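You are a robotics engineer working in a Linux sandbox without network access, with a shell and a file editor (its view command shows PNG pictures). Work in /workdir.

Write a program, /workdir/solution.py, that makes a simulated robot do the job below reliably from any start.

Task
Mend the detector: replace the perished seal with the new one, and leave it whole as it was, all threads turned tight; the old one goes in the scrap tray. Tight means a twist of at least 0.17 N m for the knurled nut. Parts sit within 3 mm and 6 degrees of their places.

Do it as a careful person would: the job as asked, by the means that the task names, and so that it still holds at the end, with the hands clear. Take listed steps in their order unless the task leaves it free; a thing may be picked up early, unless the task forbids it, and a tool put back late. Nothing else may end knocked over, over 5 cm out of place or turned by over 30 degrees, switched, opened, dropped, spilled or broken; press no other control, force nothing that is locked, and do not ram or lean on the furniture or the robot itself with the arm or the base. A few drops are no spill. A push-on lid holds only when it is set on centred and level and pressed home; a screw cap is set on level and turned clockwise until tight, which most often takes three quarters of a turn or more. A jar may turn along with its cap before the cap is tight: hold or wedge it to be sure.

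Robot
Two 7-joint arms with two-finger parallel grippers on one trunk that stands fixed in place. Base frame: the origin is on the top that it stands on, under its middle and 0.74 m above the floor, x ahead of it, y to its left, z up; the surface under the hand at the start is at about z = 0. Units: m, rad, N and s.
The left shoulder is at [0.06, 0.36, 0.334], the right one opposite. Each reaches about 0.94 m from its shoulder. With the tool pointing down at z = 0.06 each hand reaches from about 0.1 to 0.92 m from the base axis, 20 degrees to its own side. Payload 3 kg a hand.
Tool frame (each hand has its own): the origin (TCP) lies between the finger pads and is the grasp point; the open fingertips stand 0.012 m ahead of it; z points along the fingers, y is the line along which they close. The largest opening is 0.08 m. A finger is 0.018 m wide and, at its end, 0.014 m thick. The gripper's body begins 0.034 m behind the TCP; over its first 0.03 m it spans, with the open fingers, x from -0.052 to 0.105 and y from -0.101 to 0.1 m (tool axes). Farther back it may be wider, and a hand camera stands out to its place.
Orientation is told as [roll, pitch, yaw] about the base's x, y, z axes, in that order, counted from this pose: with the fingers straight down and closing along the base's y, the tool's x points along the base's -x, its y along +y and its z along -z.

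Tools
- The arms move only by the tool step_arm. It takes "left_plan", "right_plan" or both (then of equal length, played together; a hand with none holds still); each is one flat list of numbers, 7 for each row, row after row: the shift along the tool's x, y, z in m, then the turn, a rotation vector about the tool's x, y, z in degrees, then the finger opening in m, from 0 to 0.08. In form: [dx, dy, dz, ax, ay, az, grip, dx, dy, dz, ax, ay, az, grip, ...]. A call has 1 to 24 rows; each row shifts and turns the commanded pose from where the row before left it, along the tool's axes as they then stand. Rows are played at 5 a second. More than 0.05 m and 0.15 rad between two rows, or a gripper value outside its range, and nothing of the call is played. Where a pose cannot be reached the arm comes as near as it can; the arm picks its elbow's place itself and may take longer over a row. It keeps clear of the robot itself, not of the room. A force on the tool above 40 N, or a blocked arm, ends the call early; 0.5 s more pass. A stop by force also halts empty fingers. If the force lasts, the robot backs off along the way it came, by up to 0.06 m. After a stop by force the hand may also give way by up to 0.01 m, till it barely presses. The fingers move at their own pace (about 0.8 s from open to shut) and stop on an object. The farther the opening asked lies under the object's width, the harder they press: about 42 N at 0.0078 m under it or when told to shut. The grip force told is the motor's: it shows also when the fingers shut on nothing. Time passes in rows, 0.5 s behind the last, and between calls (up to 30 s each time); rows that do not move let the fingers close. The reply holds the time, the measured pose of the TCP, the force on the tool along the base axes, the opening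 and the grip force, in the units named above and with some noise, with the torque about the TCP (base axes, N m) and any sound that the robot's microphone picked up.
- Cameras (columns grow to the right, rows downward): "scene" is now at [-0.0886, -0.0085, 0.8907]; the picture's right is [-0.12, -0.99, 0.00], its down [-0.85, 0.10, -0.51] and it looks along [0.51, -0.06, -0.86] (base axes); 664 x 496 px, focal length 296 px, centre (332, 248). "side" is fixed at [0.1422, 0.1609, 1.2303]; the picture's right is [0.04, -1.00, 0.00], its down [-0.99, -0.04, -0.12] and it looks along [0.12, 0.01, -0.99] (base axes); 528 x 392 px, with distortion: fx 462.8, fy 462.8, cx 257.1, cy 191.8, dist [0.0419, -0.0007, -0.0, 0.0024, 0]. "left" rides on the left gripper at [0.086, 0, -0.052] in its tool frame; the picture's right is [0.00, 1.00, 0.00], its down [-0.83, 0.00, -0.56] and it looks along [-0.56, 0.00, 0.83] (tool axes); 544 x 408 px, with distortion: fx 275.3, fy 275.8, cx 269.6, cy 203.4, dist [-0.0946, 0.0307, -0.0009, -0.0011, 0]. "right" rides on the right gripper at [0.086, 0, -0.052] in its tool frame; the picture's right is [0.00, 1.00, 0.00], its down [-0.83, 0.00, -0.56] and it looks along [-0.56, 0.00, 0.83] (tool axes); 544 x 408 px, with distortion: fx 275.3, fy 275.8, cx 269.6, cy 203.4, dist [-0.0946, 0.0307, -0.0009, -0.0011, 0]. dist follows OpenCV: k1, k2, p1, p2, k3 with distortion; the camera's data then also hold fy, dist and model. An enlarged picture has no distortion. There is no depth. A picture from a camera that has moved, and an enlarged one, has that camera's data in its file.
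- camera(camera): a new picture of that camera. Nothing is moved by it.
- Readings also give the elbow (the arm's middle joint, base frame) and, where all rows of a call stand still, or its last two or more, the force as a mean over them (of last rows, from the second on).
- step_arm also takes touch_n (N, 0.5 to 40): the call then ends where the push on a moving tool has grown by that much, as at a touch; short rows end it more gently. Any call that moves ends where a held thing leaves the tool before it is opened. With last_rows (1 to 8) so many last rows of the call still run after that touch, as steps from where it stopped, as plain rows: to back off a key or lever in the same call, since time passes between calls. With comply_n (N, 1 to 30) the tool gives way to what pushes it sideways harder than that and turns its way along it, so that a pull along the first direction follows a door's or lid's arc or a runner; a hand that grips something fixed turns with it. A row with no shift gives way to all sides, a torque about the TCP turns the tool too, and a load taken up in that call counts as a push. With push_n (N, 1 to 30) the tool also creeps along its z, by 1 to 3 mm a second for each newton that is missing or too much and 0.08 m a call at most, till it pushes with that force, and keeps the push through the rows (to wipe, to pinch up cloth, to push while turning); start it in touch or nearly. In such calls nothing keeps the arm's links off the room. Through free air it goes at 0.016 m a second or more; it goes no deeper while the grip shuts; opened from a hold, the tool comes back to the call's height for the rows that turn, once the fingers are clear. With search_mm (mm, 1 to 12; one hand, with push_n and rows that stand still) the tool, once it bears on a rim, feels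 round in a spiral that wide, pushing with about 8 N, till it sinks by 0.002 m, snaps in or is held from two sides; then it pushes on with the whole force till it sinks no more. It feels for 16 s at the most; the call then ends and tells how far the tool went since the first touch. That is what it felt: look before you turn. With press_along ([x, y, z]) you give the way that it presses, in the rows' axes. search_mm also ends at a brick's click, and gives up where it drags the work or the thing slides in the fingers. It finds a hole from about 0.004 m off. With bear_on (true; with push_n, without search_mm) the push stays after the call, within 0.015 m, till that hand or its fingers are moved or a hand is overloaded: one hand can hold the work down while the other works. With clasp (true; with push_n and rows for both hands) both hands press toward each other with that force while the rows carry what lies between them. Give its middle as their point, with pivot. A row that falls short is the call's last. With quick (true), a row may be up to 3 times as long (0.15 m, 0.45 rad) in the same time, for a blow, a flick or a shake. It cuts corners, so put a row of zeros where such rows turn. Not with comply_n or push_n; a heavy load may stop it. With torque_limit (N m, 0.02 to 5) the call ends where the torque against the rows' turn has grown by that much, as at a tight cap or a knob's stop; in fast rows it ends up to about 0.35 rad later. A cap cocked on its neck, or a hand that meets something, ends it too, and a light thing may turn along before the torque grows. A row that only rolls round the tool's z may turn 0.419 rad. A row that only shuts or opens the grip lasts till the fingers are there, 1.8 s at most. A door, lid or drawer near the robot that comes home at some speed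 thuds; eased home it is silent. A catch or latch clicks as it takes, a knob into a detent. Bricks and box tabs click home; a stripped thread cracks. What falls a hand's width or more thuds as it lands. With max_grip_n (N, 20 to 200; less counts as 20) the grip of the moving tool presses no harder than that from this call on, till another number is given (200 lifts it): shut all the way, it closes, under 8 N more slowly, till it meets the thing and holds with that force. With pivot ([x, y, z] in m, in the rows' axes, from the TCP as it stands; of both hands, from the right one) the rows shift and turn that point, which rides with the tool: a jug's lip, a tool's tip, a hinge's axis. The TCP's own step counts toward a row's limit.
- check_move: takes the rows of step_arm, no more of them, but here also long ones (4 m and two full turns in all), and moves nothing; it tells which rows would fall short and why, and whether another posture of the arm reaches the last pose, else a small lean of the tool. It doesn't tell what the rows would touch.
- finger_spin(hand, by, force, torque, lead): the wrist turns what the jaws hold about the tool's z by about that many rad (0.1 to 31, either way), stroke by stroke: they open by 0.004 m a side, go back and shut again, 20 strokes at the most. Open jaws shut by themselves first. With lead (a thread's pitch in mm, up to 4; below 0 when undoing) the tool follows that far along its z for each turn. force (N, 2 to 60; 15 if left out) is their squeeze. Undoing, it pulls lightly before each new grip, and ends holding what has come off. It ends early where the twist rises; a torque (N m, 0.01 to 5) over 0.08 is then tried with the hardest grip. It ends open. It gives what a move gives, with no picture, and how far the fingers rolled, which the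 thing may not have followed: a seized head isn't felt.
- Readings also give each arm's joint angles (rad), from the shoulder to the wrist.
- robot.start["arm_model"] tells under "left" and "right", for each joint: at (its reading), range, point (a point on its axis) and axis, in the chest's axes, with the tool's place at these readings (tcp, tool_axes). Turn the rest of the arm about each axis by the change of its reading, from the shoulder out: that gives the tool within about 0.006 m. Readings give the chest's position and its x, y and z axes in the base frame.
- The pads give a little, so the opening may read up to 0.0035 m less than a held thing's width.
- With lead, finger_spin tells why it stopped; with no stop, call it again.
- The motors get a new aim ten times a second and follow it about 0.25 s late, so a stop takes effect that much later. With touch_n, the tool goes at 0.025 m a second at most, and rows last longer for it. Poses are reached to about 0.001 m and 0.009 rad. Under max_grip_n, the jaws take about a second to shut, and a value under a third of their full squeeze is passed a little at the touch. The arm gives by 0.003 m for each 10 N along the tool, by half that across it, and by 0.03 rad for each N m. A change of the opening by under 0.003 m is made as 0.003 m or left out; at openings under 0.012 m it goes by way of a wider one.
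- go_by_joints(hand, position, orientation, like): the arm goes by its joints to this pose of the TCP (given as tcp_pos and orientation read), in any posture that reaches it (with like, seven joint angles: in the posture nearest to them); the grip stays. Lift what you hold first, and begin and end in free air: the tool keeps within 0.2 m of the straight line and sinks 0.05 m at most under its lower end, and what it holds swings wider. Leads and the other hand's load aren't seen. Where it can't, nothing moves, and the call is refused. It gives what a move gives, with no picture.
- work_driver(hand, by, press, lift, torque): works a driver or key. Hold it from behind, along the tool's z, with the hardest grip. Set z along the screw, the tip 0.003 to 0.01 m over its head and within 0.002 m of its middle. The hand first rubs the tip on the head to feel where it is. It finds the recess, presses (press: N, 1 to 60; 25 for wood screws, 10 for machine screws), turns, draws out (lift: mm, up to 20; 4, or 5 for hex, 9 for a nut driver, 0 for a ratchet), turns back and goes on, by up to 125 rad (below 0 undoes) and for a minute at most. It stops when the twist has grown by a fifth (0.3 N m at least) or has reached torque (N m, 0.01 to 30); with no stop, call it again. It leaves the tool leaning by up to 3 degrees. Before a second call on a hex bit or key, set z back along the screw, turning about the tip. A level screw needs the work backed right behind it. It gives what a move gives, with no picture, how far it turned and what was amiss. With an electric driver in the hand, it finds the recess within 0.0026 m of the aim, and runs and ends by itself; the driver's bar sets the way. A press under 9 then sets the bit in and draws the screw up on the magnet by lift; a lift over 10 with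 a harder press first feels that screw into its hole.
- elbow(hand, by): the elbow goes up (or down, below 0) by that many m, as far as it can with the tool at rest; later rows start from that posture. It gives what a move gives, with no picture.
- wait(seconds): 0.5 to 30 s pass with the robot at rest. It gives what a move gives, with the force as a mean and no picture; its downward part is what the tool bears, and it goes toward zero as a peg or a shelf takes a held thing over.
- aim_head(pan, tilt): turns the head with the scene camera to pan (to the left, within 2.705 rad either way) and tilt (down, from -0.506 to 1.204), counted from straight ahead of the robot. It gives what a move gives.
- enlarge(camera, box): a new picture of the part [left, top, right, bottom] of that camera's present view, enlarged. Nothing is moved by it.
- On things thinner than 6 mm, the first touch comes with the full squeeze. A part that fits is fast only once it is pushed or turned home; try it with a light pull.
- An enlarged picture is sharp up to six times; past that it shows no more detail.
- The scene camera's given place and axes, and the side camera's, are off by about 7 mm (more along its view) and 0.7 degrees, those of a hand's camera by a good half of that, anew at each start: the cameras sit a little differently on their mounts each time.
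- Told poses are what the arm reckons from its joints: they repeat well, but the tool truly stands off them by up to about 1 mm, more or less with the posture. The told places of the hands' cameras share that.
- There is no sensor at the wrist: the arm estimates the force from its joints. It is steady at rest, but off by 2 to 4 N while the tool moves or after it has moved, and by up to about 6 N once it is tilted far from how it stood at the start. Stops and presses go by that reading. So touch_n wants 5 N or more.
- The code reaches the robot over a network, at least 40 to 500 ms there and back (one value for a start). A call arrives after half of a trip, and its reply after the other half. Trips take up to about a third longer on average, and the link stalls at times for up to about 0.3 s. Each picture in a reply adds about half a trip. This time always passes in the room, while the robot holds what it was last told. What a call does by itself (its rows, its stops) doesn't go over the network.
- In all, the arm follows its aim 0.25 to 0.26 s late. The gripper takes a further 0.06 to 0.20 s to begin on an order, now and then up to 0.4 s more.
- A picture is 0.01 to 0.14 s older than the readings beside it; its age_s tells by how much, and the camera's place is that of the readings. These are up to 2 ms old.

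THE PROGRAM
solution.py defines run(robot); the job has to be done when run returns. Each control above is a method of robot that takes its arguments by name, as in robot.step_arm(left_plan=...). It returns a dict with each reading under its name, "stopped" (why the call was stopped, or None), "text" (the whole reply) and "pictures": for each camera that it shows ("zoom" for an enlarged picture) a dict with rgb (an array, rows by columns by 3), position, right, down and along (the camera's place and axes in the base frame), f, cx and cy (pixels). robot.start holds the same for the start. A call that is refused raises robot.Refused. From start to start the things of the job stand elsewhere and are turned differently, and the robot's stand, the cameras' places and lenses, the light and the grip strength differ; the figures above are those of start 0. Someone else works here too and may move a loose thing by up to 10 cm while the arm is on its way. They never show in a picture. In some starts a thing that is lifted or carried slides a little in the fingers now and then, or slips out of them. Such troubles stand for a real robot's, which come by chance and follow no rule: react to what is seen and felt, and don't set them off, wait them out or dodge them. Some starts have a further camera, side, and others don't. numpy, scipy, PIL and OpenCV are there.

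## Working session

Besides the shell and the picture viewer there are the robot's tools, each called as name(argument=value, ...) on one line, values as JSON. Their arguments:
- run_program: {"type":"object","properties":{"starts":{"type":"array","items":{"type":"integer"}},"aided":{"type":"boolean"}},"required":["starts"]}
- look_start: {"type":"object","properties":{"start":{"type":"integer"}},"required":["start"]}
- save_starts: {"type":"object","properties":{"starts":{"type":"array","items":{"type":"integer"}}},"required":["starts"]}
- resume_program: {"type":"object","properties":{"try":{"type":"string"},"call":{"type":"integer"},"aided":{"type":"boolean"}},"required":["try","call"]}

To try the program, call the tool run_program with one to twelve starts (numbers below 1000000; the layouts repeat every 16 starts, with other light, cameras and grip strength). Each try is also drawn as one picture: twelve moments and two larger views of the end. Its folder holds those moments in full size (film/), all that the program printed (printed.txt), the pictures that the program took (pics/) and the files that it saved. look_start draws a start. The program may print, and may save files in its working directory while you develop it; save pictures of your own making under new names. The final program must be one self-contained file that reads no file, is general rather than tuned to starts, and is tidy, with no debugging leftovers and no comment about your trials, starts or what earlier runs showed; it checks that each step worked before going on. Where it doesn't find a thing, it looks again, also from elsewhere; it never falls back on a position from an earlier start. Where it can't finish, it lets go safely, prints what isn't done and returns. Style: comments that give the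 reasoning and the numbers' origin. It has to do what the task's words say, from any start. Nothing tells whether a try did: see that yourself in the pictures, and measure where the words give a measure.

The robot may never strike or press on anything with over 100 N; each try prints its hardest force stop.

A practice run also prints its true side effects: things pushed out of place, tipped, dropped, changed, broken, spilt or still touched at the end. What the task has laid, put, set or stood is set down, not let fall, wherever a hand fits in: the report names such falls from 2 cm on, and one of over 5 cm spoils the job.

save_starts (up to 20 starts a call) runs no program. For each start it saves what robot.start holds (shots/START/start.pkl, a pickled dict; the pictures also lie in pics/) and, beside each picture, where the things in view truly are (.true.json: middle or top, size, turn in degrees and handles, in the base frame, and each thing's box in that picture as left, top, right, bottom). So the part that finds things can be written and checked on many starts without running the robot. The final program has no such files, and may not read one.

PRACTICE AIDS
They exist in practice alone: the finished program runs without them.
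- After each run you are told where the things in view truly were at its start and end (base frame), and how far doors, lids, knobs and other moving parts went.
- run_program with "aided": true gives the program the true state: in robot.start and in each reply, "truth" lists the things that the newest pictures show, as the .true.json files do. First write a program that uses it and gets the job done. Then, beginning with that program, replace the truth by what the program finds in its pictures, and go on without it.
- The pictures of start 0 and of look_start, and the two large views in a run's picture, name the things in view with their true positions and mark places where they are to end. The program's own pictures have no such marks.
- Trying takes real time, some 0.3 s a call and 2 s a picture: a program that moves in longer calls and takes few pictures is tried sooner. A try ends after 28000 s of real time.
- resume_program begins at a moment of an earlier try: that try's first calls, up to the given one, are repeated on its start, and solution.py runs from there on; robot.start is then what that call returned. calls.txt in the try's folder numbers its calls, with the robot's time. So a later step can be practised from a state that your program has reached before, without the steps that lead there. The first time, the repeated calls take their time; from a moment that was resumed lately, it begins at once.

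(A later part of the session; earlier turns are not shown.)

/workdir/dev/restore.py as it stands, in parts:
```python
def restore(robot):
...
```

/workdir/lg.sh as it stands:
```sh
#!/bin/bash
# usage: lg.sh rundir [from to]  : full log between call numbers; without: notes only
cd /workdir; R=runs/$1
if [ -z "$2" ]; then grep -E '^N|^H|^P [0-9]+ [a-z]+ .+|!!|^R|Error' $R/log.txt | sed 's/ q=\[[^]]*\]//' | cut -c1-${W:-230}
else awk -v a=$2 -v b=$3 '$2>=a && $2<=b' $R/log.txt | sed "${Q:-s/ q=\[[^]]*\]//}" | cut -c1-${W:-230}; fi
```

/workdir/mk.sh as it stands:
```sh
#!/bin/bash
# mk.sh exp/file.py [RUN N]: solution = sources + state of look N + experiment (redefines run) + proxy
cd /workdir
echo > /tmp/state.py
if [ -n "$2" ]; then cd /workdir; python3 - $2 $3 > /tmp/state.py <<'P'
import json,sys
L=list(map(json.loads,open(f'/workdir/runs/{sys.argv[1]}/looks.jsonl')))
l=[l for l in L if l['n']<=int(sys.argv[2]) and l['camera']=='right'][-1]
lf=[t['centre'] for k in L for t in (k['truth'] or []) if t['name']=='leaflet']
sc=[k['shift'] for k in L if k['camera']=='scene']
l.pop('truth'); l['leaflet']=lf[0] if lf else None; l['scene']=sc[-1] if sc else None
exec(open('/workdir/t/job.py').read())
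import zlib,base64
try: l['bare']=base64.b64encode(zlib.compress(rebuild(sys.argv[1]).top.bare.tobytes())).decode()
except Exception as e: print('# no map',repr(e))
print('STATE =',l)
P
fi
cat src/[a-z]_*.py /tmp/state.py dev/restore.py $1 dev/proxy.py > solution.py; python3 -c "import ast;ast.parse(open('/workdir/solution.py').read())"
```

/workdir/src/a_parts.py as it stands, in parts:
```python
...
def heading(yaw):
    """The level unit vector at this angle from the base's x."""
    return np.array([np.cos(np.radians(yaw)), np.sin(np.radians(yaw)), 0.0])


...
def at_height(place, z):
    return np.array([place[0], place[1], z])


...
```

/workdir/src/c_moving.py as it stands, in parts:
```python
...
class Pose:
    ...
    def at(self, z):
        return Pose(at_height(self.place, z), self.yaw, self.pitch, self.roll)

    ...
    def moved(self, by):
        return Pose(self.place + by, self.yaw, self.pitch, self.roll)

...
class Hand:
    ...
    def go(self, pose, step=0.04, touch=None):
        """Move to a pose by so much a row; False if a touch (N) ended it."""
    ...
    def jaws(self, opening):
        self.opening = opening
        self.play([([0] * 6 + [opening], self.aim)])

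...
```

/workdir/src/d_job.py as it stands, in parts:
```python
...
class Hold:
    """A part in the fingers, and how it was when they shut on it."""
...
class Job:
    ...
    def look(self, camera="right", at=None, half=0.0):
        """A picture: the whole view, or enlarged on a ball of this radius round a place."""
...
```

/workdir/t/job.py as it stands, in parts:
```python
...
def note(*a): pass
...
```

run_program(starts=[52,60,61,62,63,64,65,66,67,68,69,70], aided=true)

```text
start 52: the program ran to its end; ended at 971 s after 399 calls; force stops 0; side effects: none; picture: runs/064_start52/film.png
truly, at the start (base frame, m): detector float middle [0.335, 0.14, 0.073], turned -90.0 degrees; seal middle [0.223, -0.002, 0.006], turned 125.0 degrees; sight tube middle [0.335, 0.14, 0.094], turned -90.0 degrees; vent head middle [0.335, 0.14, 0.164], turned -90.0 degrees; knurled nut middle [0.335, 0.181, 0.163], turned -90.0 degrees; knurled nut middle [0.335, 0.099, 0.163], turned -90.0 degrees; perished seal middle [0.335, 0.14, 0.048], turned -90.0 degrees; scrap tray top [0.459, -0.103, 0.004], turned -64.0 degrees; leaflet middle [0.562, 0.325, 0.133], turned -74.0 degrees; scrap tray middle [0.459, -0.103, 0.011], turned -64.0 degrees
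truly, at the end (base frame, m): detector float middle [0.336, 0.139, 0.073], turned -90.0 degrees; seal middle [0.335, 0.14, 0.048], turned 110.0 degrees; sight tube middle [0.336, 0.14, 0.094], turned -90.0 degrees; vent head middle [0.336, 0.139, 0.164], turned -90.0 degrees; knurled nut middle [0.335, 0.181, 0.163], turned 97.0 degrees; knurled nut middle [0.335, 0.099, 0.163], turned 31.0 degrees; perished seal middle [0.459, -0.103, 0.01], turned -108.0 degrees; scrap tray top [0.459, -0.103, 0.004], turned -64.0 degrees; leaflet middle [0.562, 0.325, 0.133], turned -74.0 degrees; scrap tray middle [0.459, -0.103, 0.011], turned -64.0 degrees
Done: the new seal is in, the perished one in the scrap tray, and both nuts are tight.

start 60: the program ran to its end; ended at 947 s after 398 calls; force stops 0; side effects: none; picture: runs/064_start60/film.png
truly, at the start (base frame, m): detector float middle [0.335, 0.14, 0.073], turned -90.0 degrees; seal middle [0.255, -0.049, 0.006], turned 125.0 degrees; sight tube middle [0.335, 0.14, 0.094], turned -90.0 degrees; vent head middle [0.335, 0.14, 0.164], turned -90.0 degrees; knurled nut middle [0.335, 0.181, 0.163], turned -90.0 degrees; knurled nut middle [0.335, 0.099, 0.163], turned -90.0 degrees; perished seal middle [0.335, 0.14, 0.048], turned -90.0 degrees; scrap tray top [0.247, -0.201, 0.004], turned -54.0 degrees; leaflet middle [0.599, 0.376, 0.133], turned -95.0 degrees
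truly, at the end (base frame, m): detector float middle [0.335, 0.14, 0.073], turned -90.0 degrees; seal middle [0.335, 0.14, 0.048], turned 94.0 degrees; sight tube middle [0.336, 0.14, 0.094], turned -12.0 degrees; vent head middle [0.335, 0.14, 0.164], turned -90.0 degrees; knurled nut middle [0.335, 0.181, 0.163], turned 167.0 degrees; knurled nut middle [0.335, 0.099, 0.163], turned 5.0 degrees; perished seal middle [0.247, -0.202, 0.01], turned -100.0 degrees; scrap tray top [0.247, -0.201, 0.004], turned -54.0 degrees; leaflet middle [0.599, 0.376, 0.133], turned -95.0 degrees
Done: the new seal is in, the perished one in the scrap tray, and both nuts are tight.

start 61: the program ran to its end; ended at 871 s after 415 calls; force stops 1, the hardest at 40 N; side effects: none; picture: runs/064_start61/film.png
truly, at the start (base frame, m): seal middle [0.299, -0.037, 0.006], turned -156.0 degrees; sight tube middle [0.265, 0.074, 0.094], turned -135.0 degrees; vent head middle [0.265, 0.074, 0.164], turned -135.0 degrees; knurled nut middle [0.294, 0.103, 0.163], turned -135.0 degrees; knurled nut middle [0.236, 0.045, 0.163], turned -135.0 degrees; perished seal middle [0.265, 0.074, 0.048], turned -135.0 degrees; scrap tray top [0.138, -0.086, 0.004], turned -148.0 degrees; leaflet middle [0.614, 0.026, 0.133], turned -135.0 degrees
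truly, at the end (base frame, m): seal middle [0.265, 0.074, 0.048], turned 159.0 degrees; sight tube middle [0.265, 0.074, 0.094], turned -43.0 degrees; vent head middle [0.265, 0.074, 0.164], turned -135.0 degrees; knurled nut middle [0.294, 0.103, 0.163], turned 6.0 degrees; knurled nut middle [0.236, 0.045, 0.163], turned 16.0 degrees; perished seal middle [0.139, -0.087, 0.01], turned 167.0 degrees; scrap tray top [0.138, -0.086, 0.004], turned -148.0 degrees; scrap tray middle [0.138, -0.086, 0.011], turned -148.0 degrees; leaflet middle [0.614, 0.026, 0.133], turned -135.0 degrees
Done: the new seal is in, the perished one in the scrap tray, and both nuts are tight.

start 62: the program ran to its end; ended at 812 s after 391 calls; force stops 0; side effects: none; picture: runs/064_start62/film.png
truly, at the start (base frame, m): detector float middle [0.185, 0.19, 0.073], turned -90.0 degrees; seal middle [0.288, 0.078, 0.006], turned 22.0 degrees; sight tube middle [0.185, 0.19, 0.094], turned -90.0 degrees; vent head middle [0.185, 0.19, 0.164], turned -90.0 degrees; knurled nut middle [0.185, 0.231, 0.163], turned -90.0 degrees; knurled nut middle [0.185, 0.149, 0.163], turned -90.0 degrees; perished seal middle [0.185, 0.19, 0.048], turned -90.0 degrees; scrap tray top [0.161, -0.17, 0.004], turned -126.0 degrees; leaflet middle [0.448, 0.422, 0.133], turned -81.0 degrees
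truly, at the end (base frame, m): detector float middle [0.186, 0.189, 0.073], turned -90.0 degrees; seal middle [0.185, 0.19, 0.048], turned 45.0 degrees; sight tube middle [0.185, 0.19, 0.094], turned -87.0 degrees; vent head middle [0.186, 0.19, 0.164], turned -90.0 degrees; knurled nut middle [0.185, 0.231, 0.163], turned 117.0 degrees; knurled nut middle [0.185, 0.149, 0.163], turned 22.0 degrees; perished seal middle [0.161, -0.17, 0.01], turned 10.0 degrees; scrap tray top [0.161, -0.17, 0.004], turned -126.0 degrees; leaflet middle [0.448, 0.422, 0.133], turned -81.0 degrees; door lever middle [0.672, 1.062, 0.281], turned to -0.0 degrees (shut 0.0, open 40.0)
truly, parts that move: door lever turns from 0 (shut) to 40 (open) degrees: -0 at the start, -0 to -0 on the way, -0 at the end
Done: the new seal is in, the perished one in the scrap tray, and both nuts are tight.

start 63: the program ran to its end; ended at 969 s after 420 calls; force stops 0; side effects: none; picture: runs/064_start63/film.png
truly, at the start (base frame, m): detector float middle [0.335, 0.14, 0.073], turned -90.0 degrees; seal middle [0.139, 0.008, 0.006], turned -134.0 degrees; sight tube middle [0.335, 0.14, 0.094], turned -90.0 degrees; vent head middle [0.335, 0.14, 0.164], turned -90.0 degrees; knurled nut middle [0.335, 0.181, 0.163], turned -90.0 degrees; knurled nut middle [0.335, 0.099, 0.163], turned -90.0 degrees; perished seal middle [0.335, 0.14, 0.048], turned -90.0 degrees; scrap tray top [0.291, -0.192, 0.004], turned -57.0 degrees; leaflet middle [0.507, 0.492, 0.133], turned -72.0 degrees
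truly, at the end (base frame, m): detector float middle [0.335, 0.14, 0.073], turned -90.0 degrees; seal middle [0.335, 0.14, 0.048], turned -157.0 degrees; sight tube middle [0.335, 0.14, 0.094], turned -101.0 degrees; vent head middle [0.335, 0.139, 0.164], turned -90.0 degrees; knurled nut middle [0.335, 0.181, 0.163], turned 76.0 degrees; knurled nut middle [0.335, 0.099, 0.163], turned 115.0 degrees; perished seal middle [0.302, -0.166, 0.01], turned -100.0 degrees; scrap tray top [0.296, -0.187, 0.004], turned -58.0 degrees; leaflet middle [0.507, 0.492, 0.133], turned -72.0 degrees; scrap tray middle [0.296, -0.187, 0.011], turned -58.0 degrees
vent head on: a part has slipped out of the fingers
Done: the new seal is in, the perished one in the scrap tray, and both nuts are tight.

start 64: the program ran to its end; ended at 791 s after 391 calls; force stops 1, the hardest at 40 N; side effects: none; picture: runs/064_start64/film.png
truly, at the start (base frame, m): detector float middle [0.335, 0.14, 0.073], turned -90.0 degrees; seal middle [0.379, -0.017, 0.006], turned -127.0 degrees; sight tube middle [0.335, 0.14, 0.094], turned -90.0 degrees; vent head middle [0.335, 0.14, 0.164], turned -90.0 degrees; knurled nut middle [0.335, 0.181, 0.163], turned -90.0 degrees; knurled nut middle [0.335, 0.099, 0.163], turned -90.0 degrees; perished seal middle [0.335, 0.14, 0.048], turned -90.0 degrees; scrap tray top [0.459, -0.23, 0.004], turned -122.0 degrees; scrap tray middle [0.459, -0.23, 0.011], turned -122.0 degrees; leaflet middle [0.572, 0.515, 0.133], turned -81.0 degrees
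truly, at the end (base frame, m): detector float middle [0.335, 0.14, 0.073], turned -90.0 degrees; seal middle [0.335, 0.14, 0.048], turned -152.0 degrees; sight tube middle [0.336, 0.14, 0.094], turned -90.0 degrees; vent head middle [0.336, 0.141, 0.164], turned -90.0 degrees; knurled nut middle [0.335, 0.181, 0.163], turned 106.0 degrees; knurled nut middle [0.335, 0.099, 0.163], turned 56.0 degrees; perished seal middle [0.46, -0.231, 0.01], turned -77.0 degrees; scrap tray top [0.459, -0.23, 0.004], turned -122.0 degrees; leaflet middle [0.572, 0.515, 0.133], turned -81.0 degrees
Done: the new seal is in, the perished one in the scrap tray, and both nuts are tight.

start 65: the program ran to its end; ended at 790 s after 380 calls; force stops 0; side effects: none; picture: runs/064_start65/film.png
truly, at the start (base frame, m): detector float middle [0.235, 0.14, 0.073], turned -90.0 degrees; seal middle [0.188, -0.008, 0.006], turned 86.0 degrees; sight tube middle [0.235, 0.14, 0.094], turned -90.0 degrees; vent head middle [0.235, 0.14, 0.164], turned -90.0 degrees; knurled nut middle [0.235, 0.181, 0.163], turned -90.0 degrees; knurled nut middle [0.235, 0.099, 0.163], turned -90.0 degrees; perished seal middle [0.235, 0.14, 0.048], turned -90.0 degrees; scrap tray top [0.252, -0.234, 0.004], turned -127.0 degrees; leaflet middle [0.501, 0.371, 0.133], turned -82.0 degrees
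truly, at the end (base frame, m): detector float middle [0.235, 0.14, 0.073], turned -90.0 degrees; seal middle [0.236, 0.14, 0.048], turned 66.0 degrees; sight tube middle [0.235, 0.139, 0.094], turned -75.0 degrees; vent head middle [0.235, 0.14, 0.164], turned -90.0 degrees; knurled nut middle [0.235, 0.181, 0.163], turned 175.0 degrees; knurled nut middle [0.235, 0.099, 0.163], turned 70.0 degrees; perished seal middle [0.252, -0.235, 0.01], turned -79.0 degrees; scrap tray top [0.252, -0.234, 0.004], turned -127.0 degrees; leaflet middle [0.501, 0.371, 0.133], turned -82.0 degrees
Done: the new seal is in, the perished one in the scrap tray, and both nuts are tight.

start 66: the program ran to its end; ended at 769 s after 387 calls; force stops 0; side effects: none; picture: runs/064_start66/film.png
truly, at the start (base frame, m): detector float middle [0.185, 0.19, 0.073], turned -90.0 degrees; seal middle [0.247, 0.027, 0.006], turned -32.0 degrees; sight tube middle [0.185, 0.19, 0.094], turned -90.0 degrees; vent head middle [0.185, 0.19, 0.164], turned -90.0 degrees; knurled nut middle [0.185, 0.231, 0.163], turned -90.0 degrees; knurled nut middle [0.185, 0.149, 0.163], turned -90.0 degrees; perished seal middle [0.185, 0.19, 0.048], turned -90.0 degrees; scrap tray top [0.235, -0.208, 0.004], turned -103.0 degrees; leaflet middle [0.391, 0.514, 0.133], turned -89.0 degrees
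truly, at the end (base frame, m): detector float middle [0.184, 0.19, 0.073], turned -90.0 degrees; seal middle [0.185, 0.19, 0.048], turned -56.0 degrees; sight tube middle [0.185, 0.19, 0.094], turned -78.0 degrees; vent head middle [0.186, 0.19, 0.164], turned -90.0 degrees; knurled nut middle [0.185, 0.231, 0.163], turned -156.0 degrees; knurled nut middle [0.185, 0.149, 0.163], turned -6.0 degrees; perished seal middle [0.24, -0.209, 0.01], turned -58.0 degrees; scrap tray top [0.235, -0.208, 0.004], turned -103.0 degrees; leaflet middle [0.391, 0.514, 0.133], turned -89.0 degrees
Done: the new seal is in, the perished one in the scrap tray, and both nuts are tight.

start 67: the program ran to its end; ended at 750 s after 393 calls; force stops 0; side effects: none; picture: runs/064_start67/film.png
truly, at the start (base frame, m): detector float middle [0.335, 0.14, 0.073], turned -90.0 degrees; seal middle [0.186, -0.046, 0.006], turned -38.0 degrees; sight tube middle [0.335, 0.14, 0.094], turned -90.0 degrees; vent head middle [0.335, 0.14, 0.164], turned -90.0 degrees; knurled nut middle [0.335, 0.181, 0.163], turned -90.0 degrees; knurled nut middle [0.335, 0.099, 0.163], turned -90.0 degrees; perished seal middle [0.335, 0.14, 0.048], turned -90.0 degrees; scrap tray top [0.31, -0.226, 0.004], turned -92.0 degrees; leaflet middle [0.506, 0.461, 0.133], turned -102.0 degrees
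truly, at the end (base frame, m): detector float middle [0.335, 0.14, 0.073], turned -90.0 degrees; seal middle [0.335, 0.139, 0.048], turned -54.0 degrees; sight tube middle [0.335, 0.14, 0.094], turned -89.0 degrees; vent head middle [0.335, 0.14, 0.164], turned -90.0 degrees; knurled nut middle [0.335, 0.181, 0.163], turned 120.0 degrees; knurled nut middle [0.335, 0.099, 0.163], turned 114.0 degrees; perished seal middle [0.308, -0.225, 0.01], turned -45.0 degrees; scrap tray top [0.31, -0.226, 0.004], turned -92.0 degrees; leaflet middle [0.506, 0.461, 0.133], turned -102.0 degrees
Done: the new seal is in, the perished one in the scrap tray, and both nuts are tight.

start 68: the program ran to its end; ended at 751 s after 382 calls; force stops 0; side effects: none; picture: runs/064_start68/film.png
truly, at the start (base frame, m): detector float middle [0.335, 0.14, 0.073], turned -90.0 degrees; seal middle [0.223, -0.002, 0.006], turned 125.0 degrees; sight tube middle [0.335, 0.14, 0.094], turned -90.0 degrees; vent head middle [0.335, 0.14, 0.164], turned -90.0 degrees; knurled nut middle [0.335, 0.181, 0.163], turned -90.0 degrees; knurled nut middle [0.335, 0.099, 0.163], turned -90.0 degrees; perished seal middle [0.335, 0.14, 0.048], turned -90.0 degrees; scrap tray top [0.459, -0.103, 0.004], turned -64.0 degrees; leaflet middle [0.562, 0.325, 0.133], turned -74.0 degrees; scrap tray middle [0.459, -0.103, 0.011], turned -64.0 degrees
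truly, at the end (base frame, m): detector float middle [0.336, 0.139, 0.073], turned -90.0 degrees; seal middle [0.334, 0.14, 0.048], turned 110.0 degrees; sight tube middle [0.336, 0.141, 0.094], turned -75.0 degrees; vent head middle [0.336, 0.14, 0.164], turned -90.0 degrees; knurled nut middle [0.335, 0.181, 0.163], turned 84.0 degrees; knurled nut middle [0.335, 0.099, 0.163], turned -20.0 degrees; perished seal middle [0.459, -0.104, 0.01], turned -109.0 degrees; scrap tray top [0.459, -0.103, 0.004], turned -64.0 degrees; leaflet middle [0.562, 0.325, 0.133], turned -74.0 degrees; scrap tray middle [0.459, -0.103, 0.011], turned -64.0 degrees
Done: the new seal is in, the perished one in the scrap tray, and both nuts are tight.

start 69: the program ran to its end; ended at 822 s after 393 calls; force stops 0; side effects: none; picture: runs/064_start69/film.png
truly, at the start (base frame, m): detector float middle [0.335, 0.14, 0.073], turned -90.0 degrees; seal middle [0.201, 0.096, 0.006], turned -109.0 degrees; sight tube middle [0.335, 0.14, 0.094], turned -90.0 degrees; vent head middle [0.335, 0.14, 0.164], turned -90.0 degrees; knurled nut middle [0.335, 0.181, 0.163], turned -90.0 degrees; knurled nut middle [0.335, 0.099, 0.163], turned -90.0 degrees; perished seal middle [0.335, 0.14, 0.048], turned -90.0 degrees; scrap tray top [0.238, -0.081, 0.004], turned -129.0 degrees; leaflet middle [0.543, 0.429, 0.133], turned -90.0 degrees
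truly, at the end (base frame, m): detector float middle [0.336, 0.139, 0.073], turned -90.0 degrees; seal middle [0.335, 0.14, 0.048], turned -100.0 degrees; sight tube middle [0.335, 0.14, 0.094], turned -63.0 degrees; vent head middle [0.336, 0.14, 0.164], turned -90.0 degrees; knurled nut middle [0.335, 0.181, 0.163], turned 155.0 degrees; knurled nut middle [0.335, 0.099, 0.163], turned 54.0 degrees; perished seal middle [0.236, -0.081, 0.01], turned -84.0 degrees; scrap tray top [0.238, -0.081, 0.004], turned -129.0 degrees; scrap tray middle [0.238, -0.081, 0.011], turned -129.0 degrees; leaflet middle [0.543, 0.429, 0.133], turned -90.0 degrees
Done: the new seal is in, the perished one in the scrap tray, and both nuts are tight.

start 70: the program ran to its end; ended at 797 s after 396 calls; force stops 1, the hardest at 40 N; side effects: none; picture: runs/064_start70/film.png
truly, at the start (base frame, m): detector float middle [0.335, 0.14, 0.073], turned -90.0 degrees; seal middle [0.353, -0.003, 0.006], turned -176.0 degrees; sight tube middle [0.335, 0.14, 0.094], turned -90.0 degrees; vent head middle [0.335, 0.14, 0.164], turned -90.0 degrees; knurled nut middle [0.335, 0.181, 0.163], turned -90.0 degrees; knurled nut middle [0.335, 0.099, 0.163], turned -90.0 degrees; perished seal middle [0.335, 0.14, 0.048], turned -90.0 degrees; scrap tray top [0.398, -0.196, 0.004], turned -112.0 degrees; leaflet middle [0.502, 0.358, 0.133], turned -83.0 degrees; scrap tray middle [0.398, -0.196, 0.011], turned -112.0 degrees
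truly, at the end (base frame, m): seal middle [0.334, 0.14, 0.048], turned 156.0 degrees; sight tube middle [0.335, 0.139, 0.094], turned -90.0 degrees; vent head middle [0.336, 0.14, 0.164], turned -90.0 degrees; knurled nut middle [0.335, 0.181, 0.163], turned 144.0 degrees; knurled nut middle [0.335, 0.099, 0.163], turned 33.0 degrees; perished seal middle [0.398, -0.197, 0.01], turned -65.0 degrees; scrap tray top [0.398, -0.196, 0.004], turned -112.0 degrees; leaflet middle [0.502, 0.358, 0.133], turned -83.0 degrees
Done: the new seal is in, the perished one in the scrap tray, and both nuts are tight.
```

```bash
cd /workdir; mkdir -p old/src_064 && cp src/*.py old/src_064/; for s in 61 64 70; do n=$(grep -m1 "passed its limit" runs/064_start$s/log.txt | awk '{print $2}'); echo "== $s $n"; ./lg.sh 064_start$s $((n-4)) $((n+5)) | cut -c1-170; done; n=$(grep -m1 "TROUBLE" runs/064_start63/log.txt | awk '{print $2}'); ./lg.sh 064_start63 $((n-6)) $((n+30)) | cut -c1-200
```

```text
== 61 225
m 221 t=447.3 12 [265.2 74.3 135.2] [0.0 -0.1 83.9] F[0.3 -0.9 -4.1] Mz=0.04 w=37.2 gf=2.7 {'touch_n': 7}  
m 222 t=451.5 17 [265.3 73.7 84.3] [0.0 -0.1 84.0] F[-0.3 -1.1 -1.8] Mz=0.05 w=51.2 gf=42.1 {'touch_n': 7}  
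m 223 t=453.7 7 [264.7 74.2 71.3] [0.0 -0.1 83.9] F[1.1 -2.5 -3.3] Mz=0.02 w=51.2 gf=42.3   
m 224 t=455.6 3 [264.7 73.8 71.3] [-0.1 -0.2 84.0] F[0.5 -0.5 -2.6] Mz=0.06 w=51.2 gf=41.7 {'touch_n': 10} TOUCH 
m 225 t=457.3 4 [265.1 75.1 71.1] [-0.2 0.1 83.9] F[-0.7 -3.0 -4.9] Mz=0.17 w=51.2 gf=42.0 {'touch_n': 10} !! stopped in row 4 (right hand): the force on the tool passed 
m 226 t=458.5 1 [265.2 75.1 71.2] [-0.3 -0.3 83.9] F[0.0 -1.9 -1.8] Mz=0.10 w=60.3 gf=0.1   
m 227 t=460.9 8 [265.4 74.8 215.0] [0.1 0.0 83.9] F[0.9 -1.2 -5.0] Mz=0.04 w=60.3 gf=0.0   
m 228 t=461.9 1 [265.4 75.0 214.8] [0.1 0.1 83.9] F[0.8 -0.9 -4.9] Mz=0.05 w=60.3 gf=0.0   
P 229 right seal[265 75 48]
N 229 t=461.9 sits new seal [0.1509 0.4269 0.    ] 0 0.6726 0.6864
N 229 t=461.9 STEP sight tube on
== 64 217
m 213 t=418.3 17 [335.2 140.2 85.0] [0.3 -0.1 51.0] F[-1.1 0.9 -1.2] Mz=-0.04 w=52.7 gf=40.9 {'touch_n': 7}  
m 214 t=420.4 7 [335.3 140.9 71.0] [-0.1 -0.3 51.1] F[-1.2 -1.2 1.6] Mz=0.05 w=52.7 gf=41.3   
m 215 t=422.1 4 [334.5 140.2 70.9] [-0.1 0.1 50.8] F[0.2 4.3 -2.2] Mz=0.06 w=52.7 gf=40.5 {'touch_n': 10} TOUCH 
m 216 t=423.6 4 [335.6 140.8 70.9] [-0.2 0.4 50.8] F[-5.3 -5.5 -0.8] Mz=0.06 w=52.7 gf=41.3 {'touch_n': 10}  
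m 217 t=424.6 1 [335.6 141.0 71.3] [0.0 -0.3 51.0] F[-0.7 -1.5 0.5] Mz=0.00 w=52.7 gf=40.3 {'touch_n': 10} !! stopped in row 1 (right hand): the force on the tool passed 
m 218 t=425.7 1 [335.7 140.9 71.1] [0.0 -0.3 51.0] F[-0.9 -1.1 0.7] Mz=0.01 w=59.5 gf=0.0   
m 219 t=428.0 8 [334.6 139.7 214.3] [0.1 0.1 50.9] F[-2.3 -2.4 -0.7] Mz=-0.05 w=59.5 gf=0.0   
m 220 t=428.9 1 [334.2 139.6 214.6] [0.0 0.2 51.0] F[-1.6 -1.9 0.2] Mz=-0.19 w=59.5 gf=0.1   
P 221 right seal[335 140 48]
N 221 t=428.9 sits new seal [-0.4559 -0.3815  0.    ] 0 0.6518 0.6824
N 221 t=428.9 STEP sight tube on
== 70 217
m 213 t=413.8 17 [335.9 140.0 85.4] [0.0 0.1 51.0] F[0.6 1.5 0.9] Mz=0.19 w=51.2 gf=42.3 {'touch_n': 7}  
m 214 t=415.9 7 [335.5 139.6 75.4] [-0.1 0.4 51.1] F[-1.6 -3.2 11.9] Mz=0.24 w=51.2 gf=42.1   
m 215 t=417.6 5 [335.3 139.3 71.0] [-0.3 1.2 51.3] F[-2.7 -7.3 3.3] Mz=0.05 w=51.5 gf=41.8 {'touch_n': 10} TOUCH 
m 216 t=418.7 4 [335.2 139.3 70.9] [-0.2 0.4 51.1] F[2.2 12.1 -1.7] Mz=0.30 w=51.5 gf=41.7 {'touch_n': 10} TOUCH 
m 217 t=419.6 2 [335.3 138.6 71.6] [-0.1 0.7 51.2] F[1.1 1.3 0.6] Mz=-0.07 w=51.5 gf=41.8 {'touch_n': 10} !! stopped in row 2 (right hand): the force on the tool passed i
m 218 t=420.6 1 [335.2 138.6 71.0] [0.0 0.6 51.2] F[-0.1 1.3 0.8] Mz=0.01 w=60.2 gf=0.0   
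m 219 t=422.9 8 [335.7 140.5 214.5] [0.0 0.2 50.8] F[-0.6 1.4 -1.3] Mz=0.00 w=60.2 gf=0.1   
m 220 t=423.8 1 [335.6 140.5 214.6] [0.0 0.2 50.8] F[-0.5 1.3 -1.1] Mz=0.02 w=60.2 gf=0.1   
P 221 right seal[334 140 48]
N 221 t=423.8 sits new seal [-0.2995  0.0312  0.    ] 0 0.7031 0.675
N 221 t=423.8 STEP sight tube on
P 255 right tray[296 -187 11]y-58
N 255 t=555.1 close vent head [0.185  0.1899 0.    ] (([0.185  0.1898 0.    ] 32.67 0.917 ))
m 257 t=557.5 1 [184.6 190.2 87.2] [0.3 0.0 32.5] F[2.5 -4.1 -1.6] Mz=0.10 w=72.0 gf=0.1   
m 258 t=558.9 2 [185.3 189.6 62.3] [-0.1 0.3 32.9] F[1.3 -1.3 -1.8] Mz=0.08 w=72.0 gf=0.0   
m 259 t=561.9 10 [185.4 190.2 13.1] [-0.1 0.3 32.9] F[2.1 0.1 0.1] Mz=0.02 w=72.0 gf=0.1 {'touch_n': 7}  
m 260 t=564.1 1 [185.2 189.8 12.9] [0.3 0.0 32.9] F[2.5 -0.3 0.0] Mz=-0.07 w=51.6 gf=36.2   
m 261 t=566.3 7 [184.7 189.6 44.5] [0.3 0.0 32.4] F[0.9 0.5 -2.4] Mz=-0.07 w=43.5 gf=0.1 {'touch_n': 15} !! stopped in row 7 (right hand): the held thing left the tool; the commanded pose is now the m
N 261 t=566.3 TROUBLE a part has slipped out of the fingers
P 262 right head[184 190 21]y-149
H 262 vent head [0.4 0.6 31.5] tilt 0 w 43.5
m 263 t=568.6 1 [184.8 189.5 44.6] [0.3 0.0 32.4] F[0.6 -0.2 -1.8] Mz=-0.09 w=71.4 gf=0.0   
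m 264 t=574.5 24 [184.9 189.3 162.0] [0.4 0.0 32.5] F[2.0 -0.4 -1.2] Mz=-0.01 w=71.4 gf=0.0 {'touch_n': 15}  
m 265 t=577.6 11 [184.7 189.3 215.1] [0.4 0.0 32.4] F[2.2 -0.5 -2.3] Mz=0.09 w=71.4 gf=0.1 {'touch_n': 15}  
m 266 t=579.4 4 [185.1 189.3 359.8] [0.4 0.0 32.4] F[1.8 -2.2 -1.7] Mz=0.01 w=71.4 gf=0.0   
m 267 t=582.9 go_by_joints [350.2 -50.4 359.5] [0.2 0.0 92.1] F[0.3 -0.5 0.9] Mz=0.10 w=71.4 gf=0.0   
N 267 t=582.9 STEP vent head on
m 269 t=586.1 8 [185.1 191.1 359.9] [-0.2 -0.1 32.1] F[2.5 -1.1 -2.4] Mz=0.05 w=71.4 gf=0.0   
m 270 t=588.1 5 [185.0 190.1 224.1] [0.1 -0.1 32.7] F[1.8 0.5 -2.4] Mz=-0.02 w=71.4 gf=0.1   
P 271 right 
m 272 t=591.1 5 [185.8 189.8 86.5] [0.2 -0.1 32.7] F[1.7 -0.8 -1.2] Mz=-0.03 w=71.4 gf=0.0   
P 273 right tray[296 -187 11]y-58
N 273 t=591.1 close vent head [0.185  0.1898 0.    ] (([0.1841 0.1896 0.    ] 31.25 0.8991 ))
m 275 t=593.5 1 [185.0 190.1 86.4] [0.2 -0.1 31.3] F[2.4 -0.5 -0.8] Mz=-0.01 w=71.4 gf=0.0   
m 276 t=595.0 2 [184.5 189.5 61.6] [0.2 -0.1 31.4] F[0.6 -1.0 0.4] Mz=-0.06 w=71.4 gf=0.0   
m 277 t=598.0 10 [184.7 189.9 13.3] [0.2 -0.1 31.3] F[1.8 -2.0 -3.0] Mz=0.06 w=71.4 gf=0.1 {'touch_n': 7}  
m 278 t=599.4 1 [184.5 190.3 13.1] [-0.3 0.1 31.3] F[2.6 -3.0 -2.2] Mz=0.13 w=51.6 gf=30.2   
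m 279 t=602.0 8 [184.1 189.8 47.8] [-0.3 0.2 31.3] F[0.7 -0.8 -4.0] Mz=0.10 w=51.6 gf=29.5 {'touch_n': 15}  
m 280 t=604.0 5 [183.1 188.9 215.2] [-0.3 0.1 31.4] F[1.2 -2.0 -2.9] Mz=-0.07 w=51.6 gf=29.6   
m 281 t=606.6 8 [335.6 139.2 214.9] [0.0 -0.1 89.6] F[1.6 -0.9 -2.6] Mz=0.06 w=51.6 gf=29.8   
P 282 right head[336 138 219]y-90t1
H 282 vent head [1.2 -0.4 3.9] tilt 1 w 51.6
N 282 t=606.6 depth vent head 4.577 0.4421
m 283 t=608.7 2 [334.5 140.4 193.7] [0.0 -0.1 90.0] F[2.7 -1.2 -1.3] Mz=0.21 w=51.6 gf=29.8   
m 284 t=610.9 6 [334.7 140.1 168.4] [0.0 -0.1 90.0] F[2.3 -1.0 -3.7] Mz=0.09 w=51.6 gf=29.8 {'touch_n': 7}  
m 285 t=613.7 11 [335.1 140.2 160.6] [0.0 0.0 90.0] F[1.9 0.0 -0.5] Mz=0.18 w=51.6 gf=29.7 {'touch_n': 6} TOUCH 
N 285 t=613.7 above vent head 2.337e-05
N 285 t=613.7 seated vent head [0.0004 0.0004 0.    ]
m 286 t=615.3 1 [335.1 140.2 160.5] [0.0 0.0 90.0] F[2.0 -0.1 -0.7] Mz=0.18 w=71.7 gf=0.0   
m 287 t=616.7 2 [335.3 139.8 215.1] [0.0 -0.1 90.0] F[3.1 -1.6 -1.9] Mz=-0.04 w=71.7 gf=0.0   
P 288 right head[335 139 164]y-90
N 288 t=616.7 sits vent head [ 0.2915 -0.5908  0.    ] -0.02317 0.8376 0.8587
N 288 t=616.7 STEP second nut on
m 290 t=619.2 1 [334.7 139.6 225.3] [0.0 0.0 90.0] F[2.8 -0.6 -2.9] Mz=0.05 w=71.7 gf=0.1   
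m 291 t=621.3 6 [459.6 40.5 224.9] [0.3 0.0 120.2] F[0.4 -0.7 -2.2] Mz=0.06 w=71.7 gf=0.1   
```

```bash
cd /workdir && grep -h -o "passed its limit at [0-9]* N" runs/*/log.txt runs/*/printed.txt 2>/dev/null | sort | uniq -c; ls runs/064_start61; grep -l "passed its limit" runs/*/log.txt | tr '\n' ' '; grep -n "new seal" runs/034_start11/log.txt | head; tail -c 600 runs/034_start11/looks.jsonl | head -c 600; grep -c . runs/034_start11/calls.txt
```

```text
     79 passed its limit at 40 N
      1 passed its limit at 41 N
      1 passed its limit at 44 N
      2 passed its limit at 46 N
      2 passed its limit at 47 N
      3 passed its limit at 57 N
      2 passed its limit at 96 N
calls.txt
film
film.png
log.txt
looks.jsonl
pics
printed.txt
solution.py
runs/006_start0/log.txt runs/007_start0/log.txt runs/009_start0/log.txt runs/014_start0/log.txt runs/016_start0/log.txt runs/022_start0/log.txt runs/030_start14/log.txt runs/032_start15/log.txt runs/034_start10/log.txt runs/034_start11/log.txt runs/034_start5/log.txt runs/041_start10/log.txt runs/041_start13/log.txt runs/041_start18/log.txt runs/041_start29/log.txt runs/042_start18/log.txt runs/045_start25/log.txt runs/046_start25/log.txt runs/052_start38/log.txt runs/055_start46/log.txt runs/062_start57/log.txt runs/062_start58/log.txt runs/064_start61/log.txt runs/064_start64/log.txt runs/064_start70/log.txt 24:N 21 t=26.3 found new seal [0.3129 0.0034 0.    ] 0
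224:N 183 t=423.0 STEP new seal on
230:N 189 t=429.6 close new seal [0.3129 0.0034 0.    ] (([0.3099 0.     0.    ] 0 0.8309))
237:N 195 t=437.0 depth new seal 1.4 0.7496
245:N 201 t=449.2 depth new seal 1.594 0.7134
252:N 207 t=462.2 sits new seal [1.8313 3.2062 0.    ] 0 0.4015 0.6921
253:N 207 t=462.2 TROUBLE the new seal does not lie on its seat
257:N 210 t=469.0 STEP new seal on
261:N 213 t=473.3 sits new seal [-0.841   7.5904  0.    ] 0 0.4078 0.5087
268:N 218 t=485.2 STEP new seal on
0079829474, 0.0], 90.07570097963213], ["vent head", [0.13641542057166076, -0.009417638745280716, 0.0], 183.26986171282613], ["sight tube", [0.16036720605159924, 0.09041335711143729, 0.0], 180.0], ["perished seal", [0.30171546336339716, -0.19856118275180618, 0.004], -58.21251198529164], ["knurled nut", [0.1608157305672223, 0.16463162704943135, 0.0], 0.0], ["knurled nut", [0.41137581064788037, 0.09024367703738494, 0.0], 180.0], ["new seal", [0.28554979170459105, 0.19024410079829474, 0.0], 52.196455136417995], ["scrap tray", [0.30171546336339716, -0.19856118275180618, 0.0], -58.14748629844979]]}
237
```

```bash
cd /workdir && grep -n " 41[89]\.\| 420\." runs/064_start64/calls.txt; cat > exp/e15.py <<'E'

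def run(robot):
    job=restore(robot); hand=job.hand; hand.soft=True; hand.opening=0.037
    job.hold=Hold(job.new_seal,hand.pose,hand.width)
    pose=Pose(at_height(job.detector.place,0.0712),hand.aim.yaw)
    for ask,z in ((0.037,0.0712),(0.037,0.0725),(0.049,0.0712),(0.049,0.0725)):
        pose=pose.at(z)
        with contextlib.suppress(Trouble): hand.jaws(ask)
        with contextlib.suppress(Trouble): hand.go(pose,step=0.002)
        stops=0
        for i in range(8):
            for sway in (-0.003,0.003,0):
                try: hand.go(pose.moved(sway*heading(pose.yaw)),step=0.001,touch=10)
                except Trouble as t: stops+=1
        job.look()
        note('RESULT',ask,z,stops)
E
./mk.sh exp/e15.py 064_start64 213
```

```text
213:213 418.3 s step_arm
214:214 420.4 s step_arm
```

resume_program(try="064_start64", call=214, aided=true)

```text
start 64: the program ran to its end; ended at 562 s after 111 calls; force stops 0; side effects: fob seal is still touched; picture: runs/065_start64/film.png
truly, at the start (base frame, m): detector float middle [0.335, 0.14, 0.073], turned -90.0 degrees; seal middle [0.379, -0.017, 0.006], turned -127.0 degrees; sight tube middle [0.335, 0.14, 0.094], turned -90.0 degrees; vent head middle [0.335, 0.14, 0.164], turned -90.0 degrees; knurled nut middle [0.335, 0.181, 0.163], turned -90.0 degrees; knurled nut middle [0.335, 0.099, 0.163], turned -90.0 degrees; perished seal middle [0.335, 0.14, 0.048], turned -90.0 degrees; scrap tray top [0.459, -0.23, 0.004], turned -122.0 degrees; scrap tray middle [0.459, -0.23, 0.011], turned -122.0 degrees; leaflet middle [0.572, 0.515, 0.133], turned -81.0 degrees
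truly, at the end (base frame, m): detector float middle [0.335, 0.14, 0.073], turned -90.0 degrees; seal middle [0.336, 0.141, 0.063], turned -145.0 degrees; sight tube middle [0.21, 0.015, 0.04], turned -88.0 degrees; top gasket middle [0.21, 0.015, 0.082], turned -88.0 degrees; vent head middle [0.186, 0.191, 0.021], turned -148.0 degrees; knurled nut middle [0.459, 0.04, 0.008], turned 104.0 degrees; knurled nut middle [0.186, 0.089, 0.008], turned 138.0 degrees; perished seal middle [0.46, -0.231, 0.01], turned -77.0 degrees; scrap tray top [0.459, -0.23, 0.004], turned -122.0 degrees; scrap tray middle [0.459, -0.23, 0.011], turned -122.0 degrees; leaflet middle [0.572, 0.515, 0.133], turned -81.0 degrees
```

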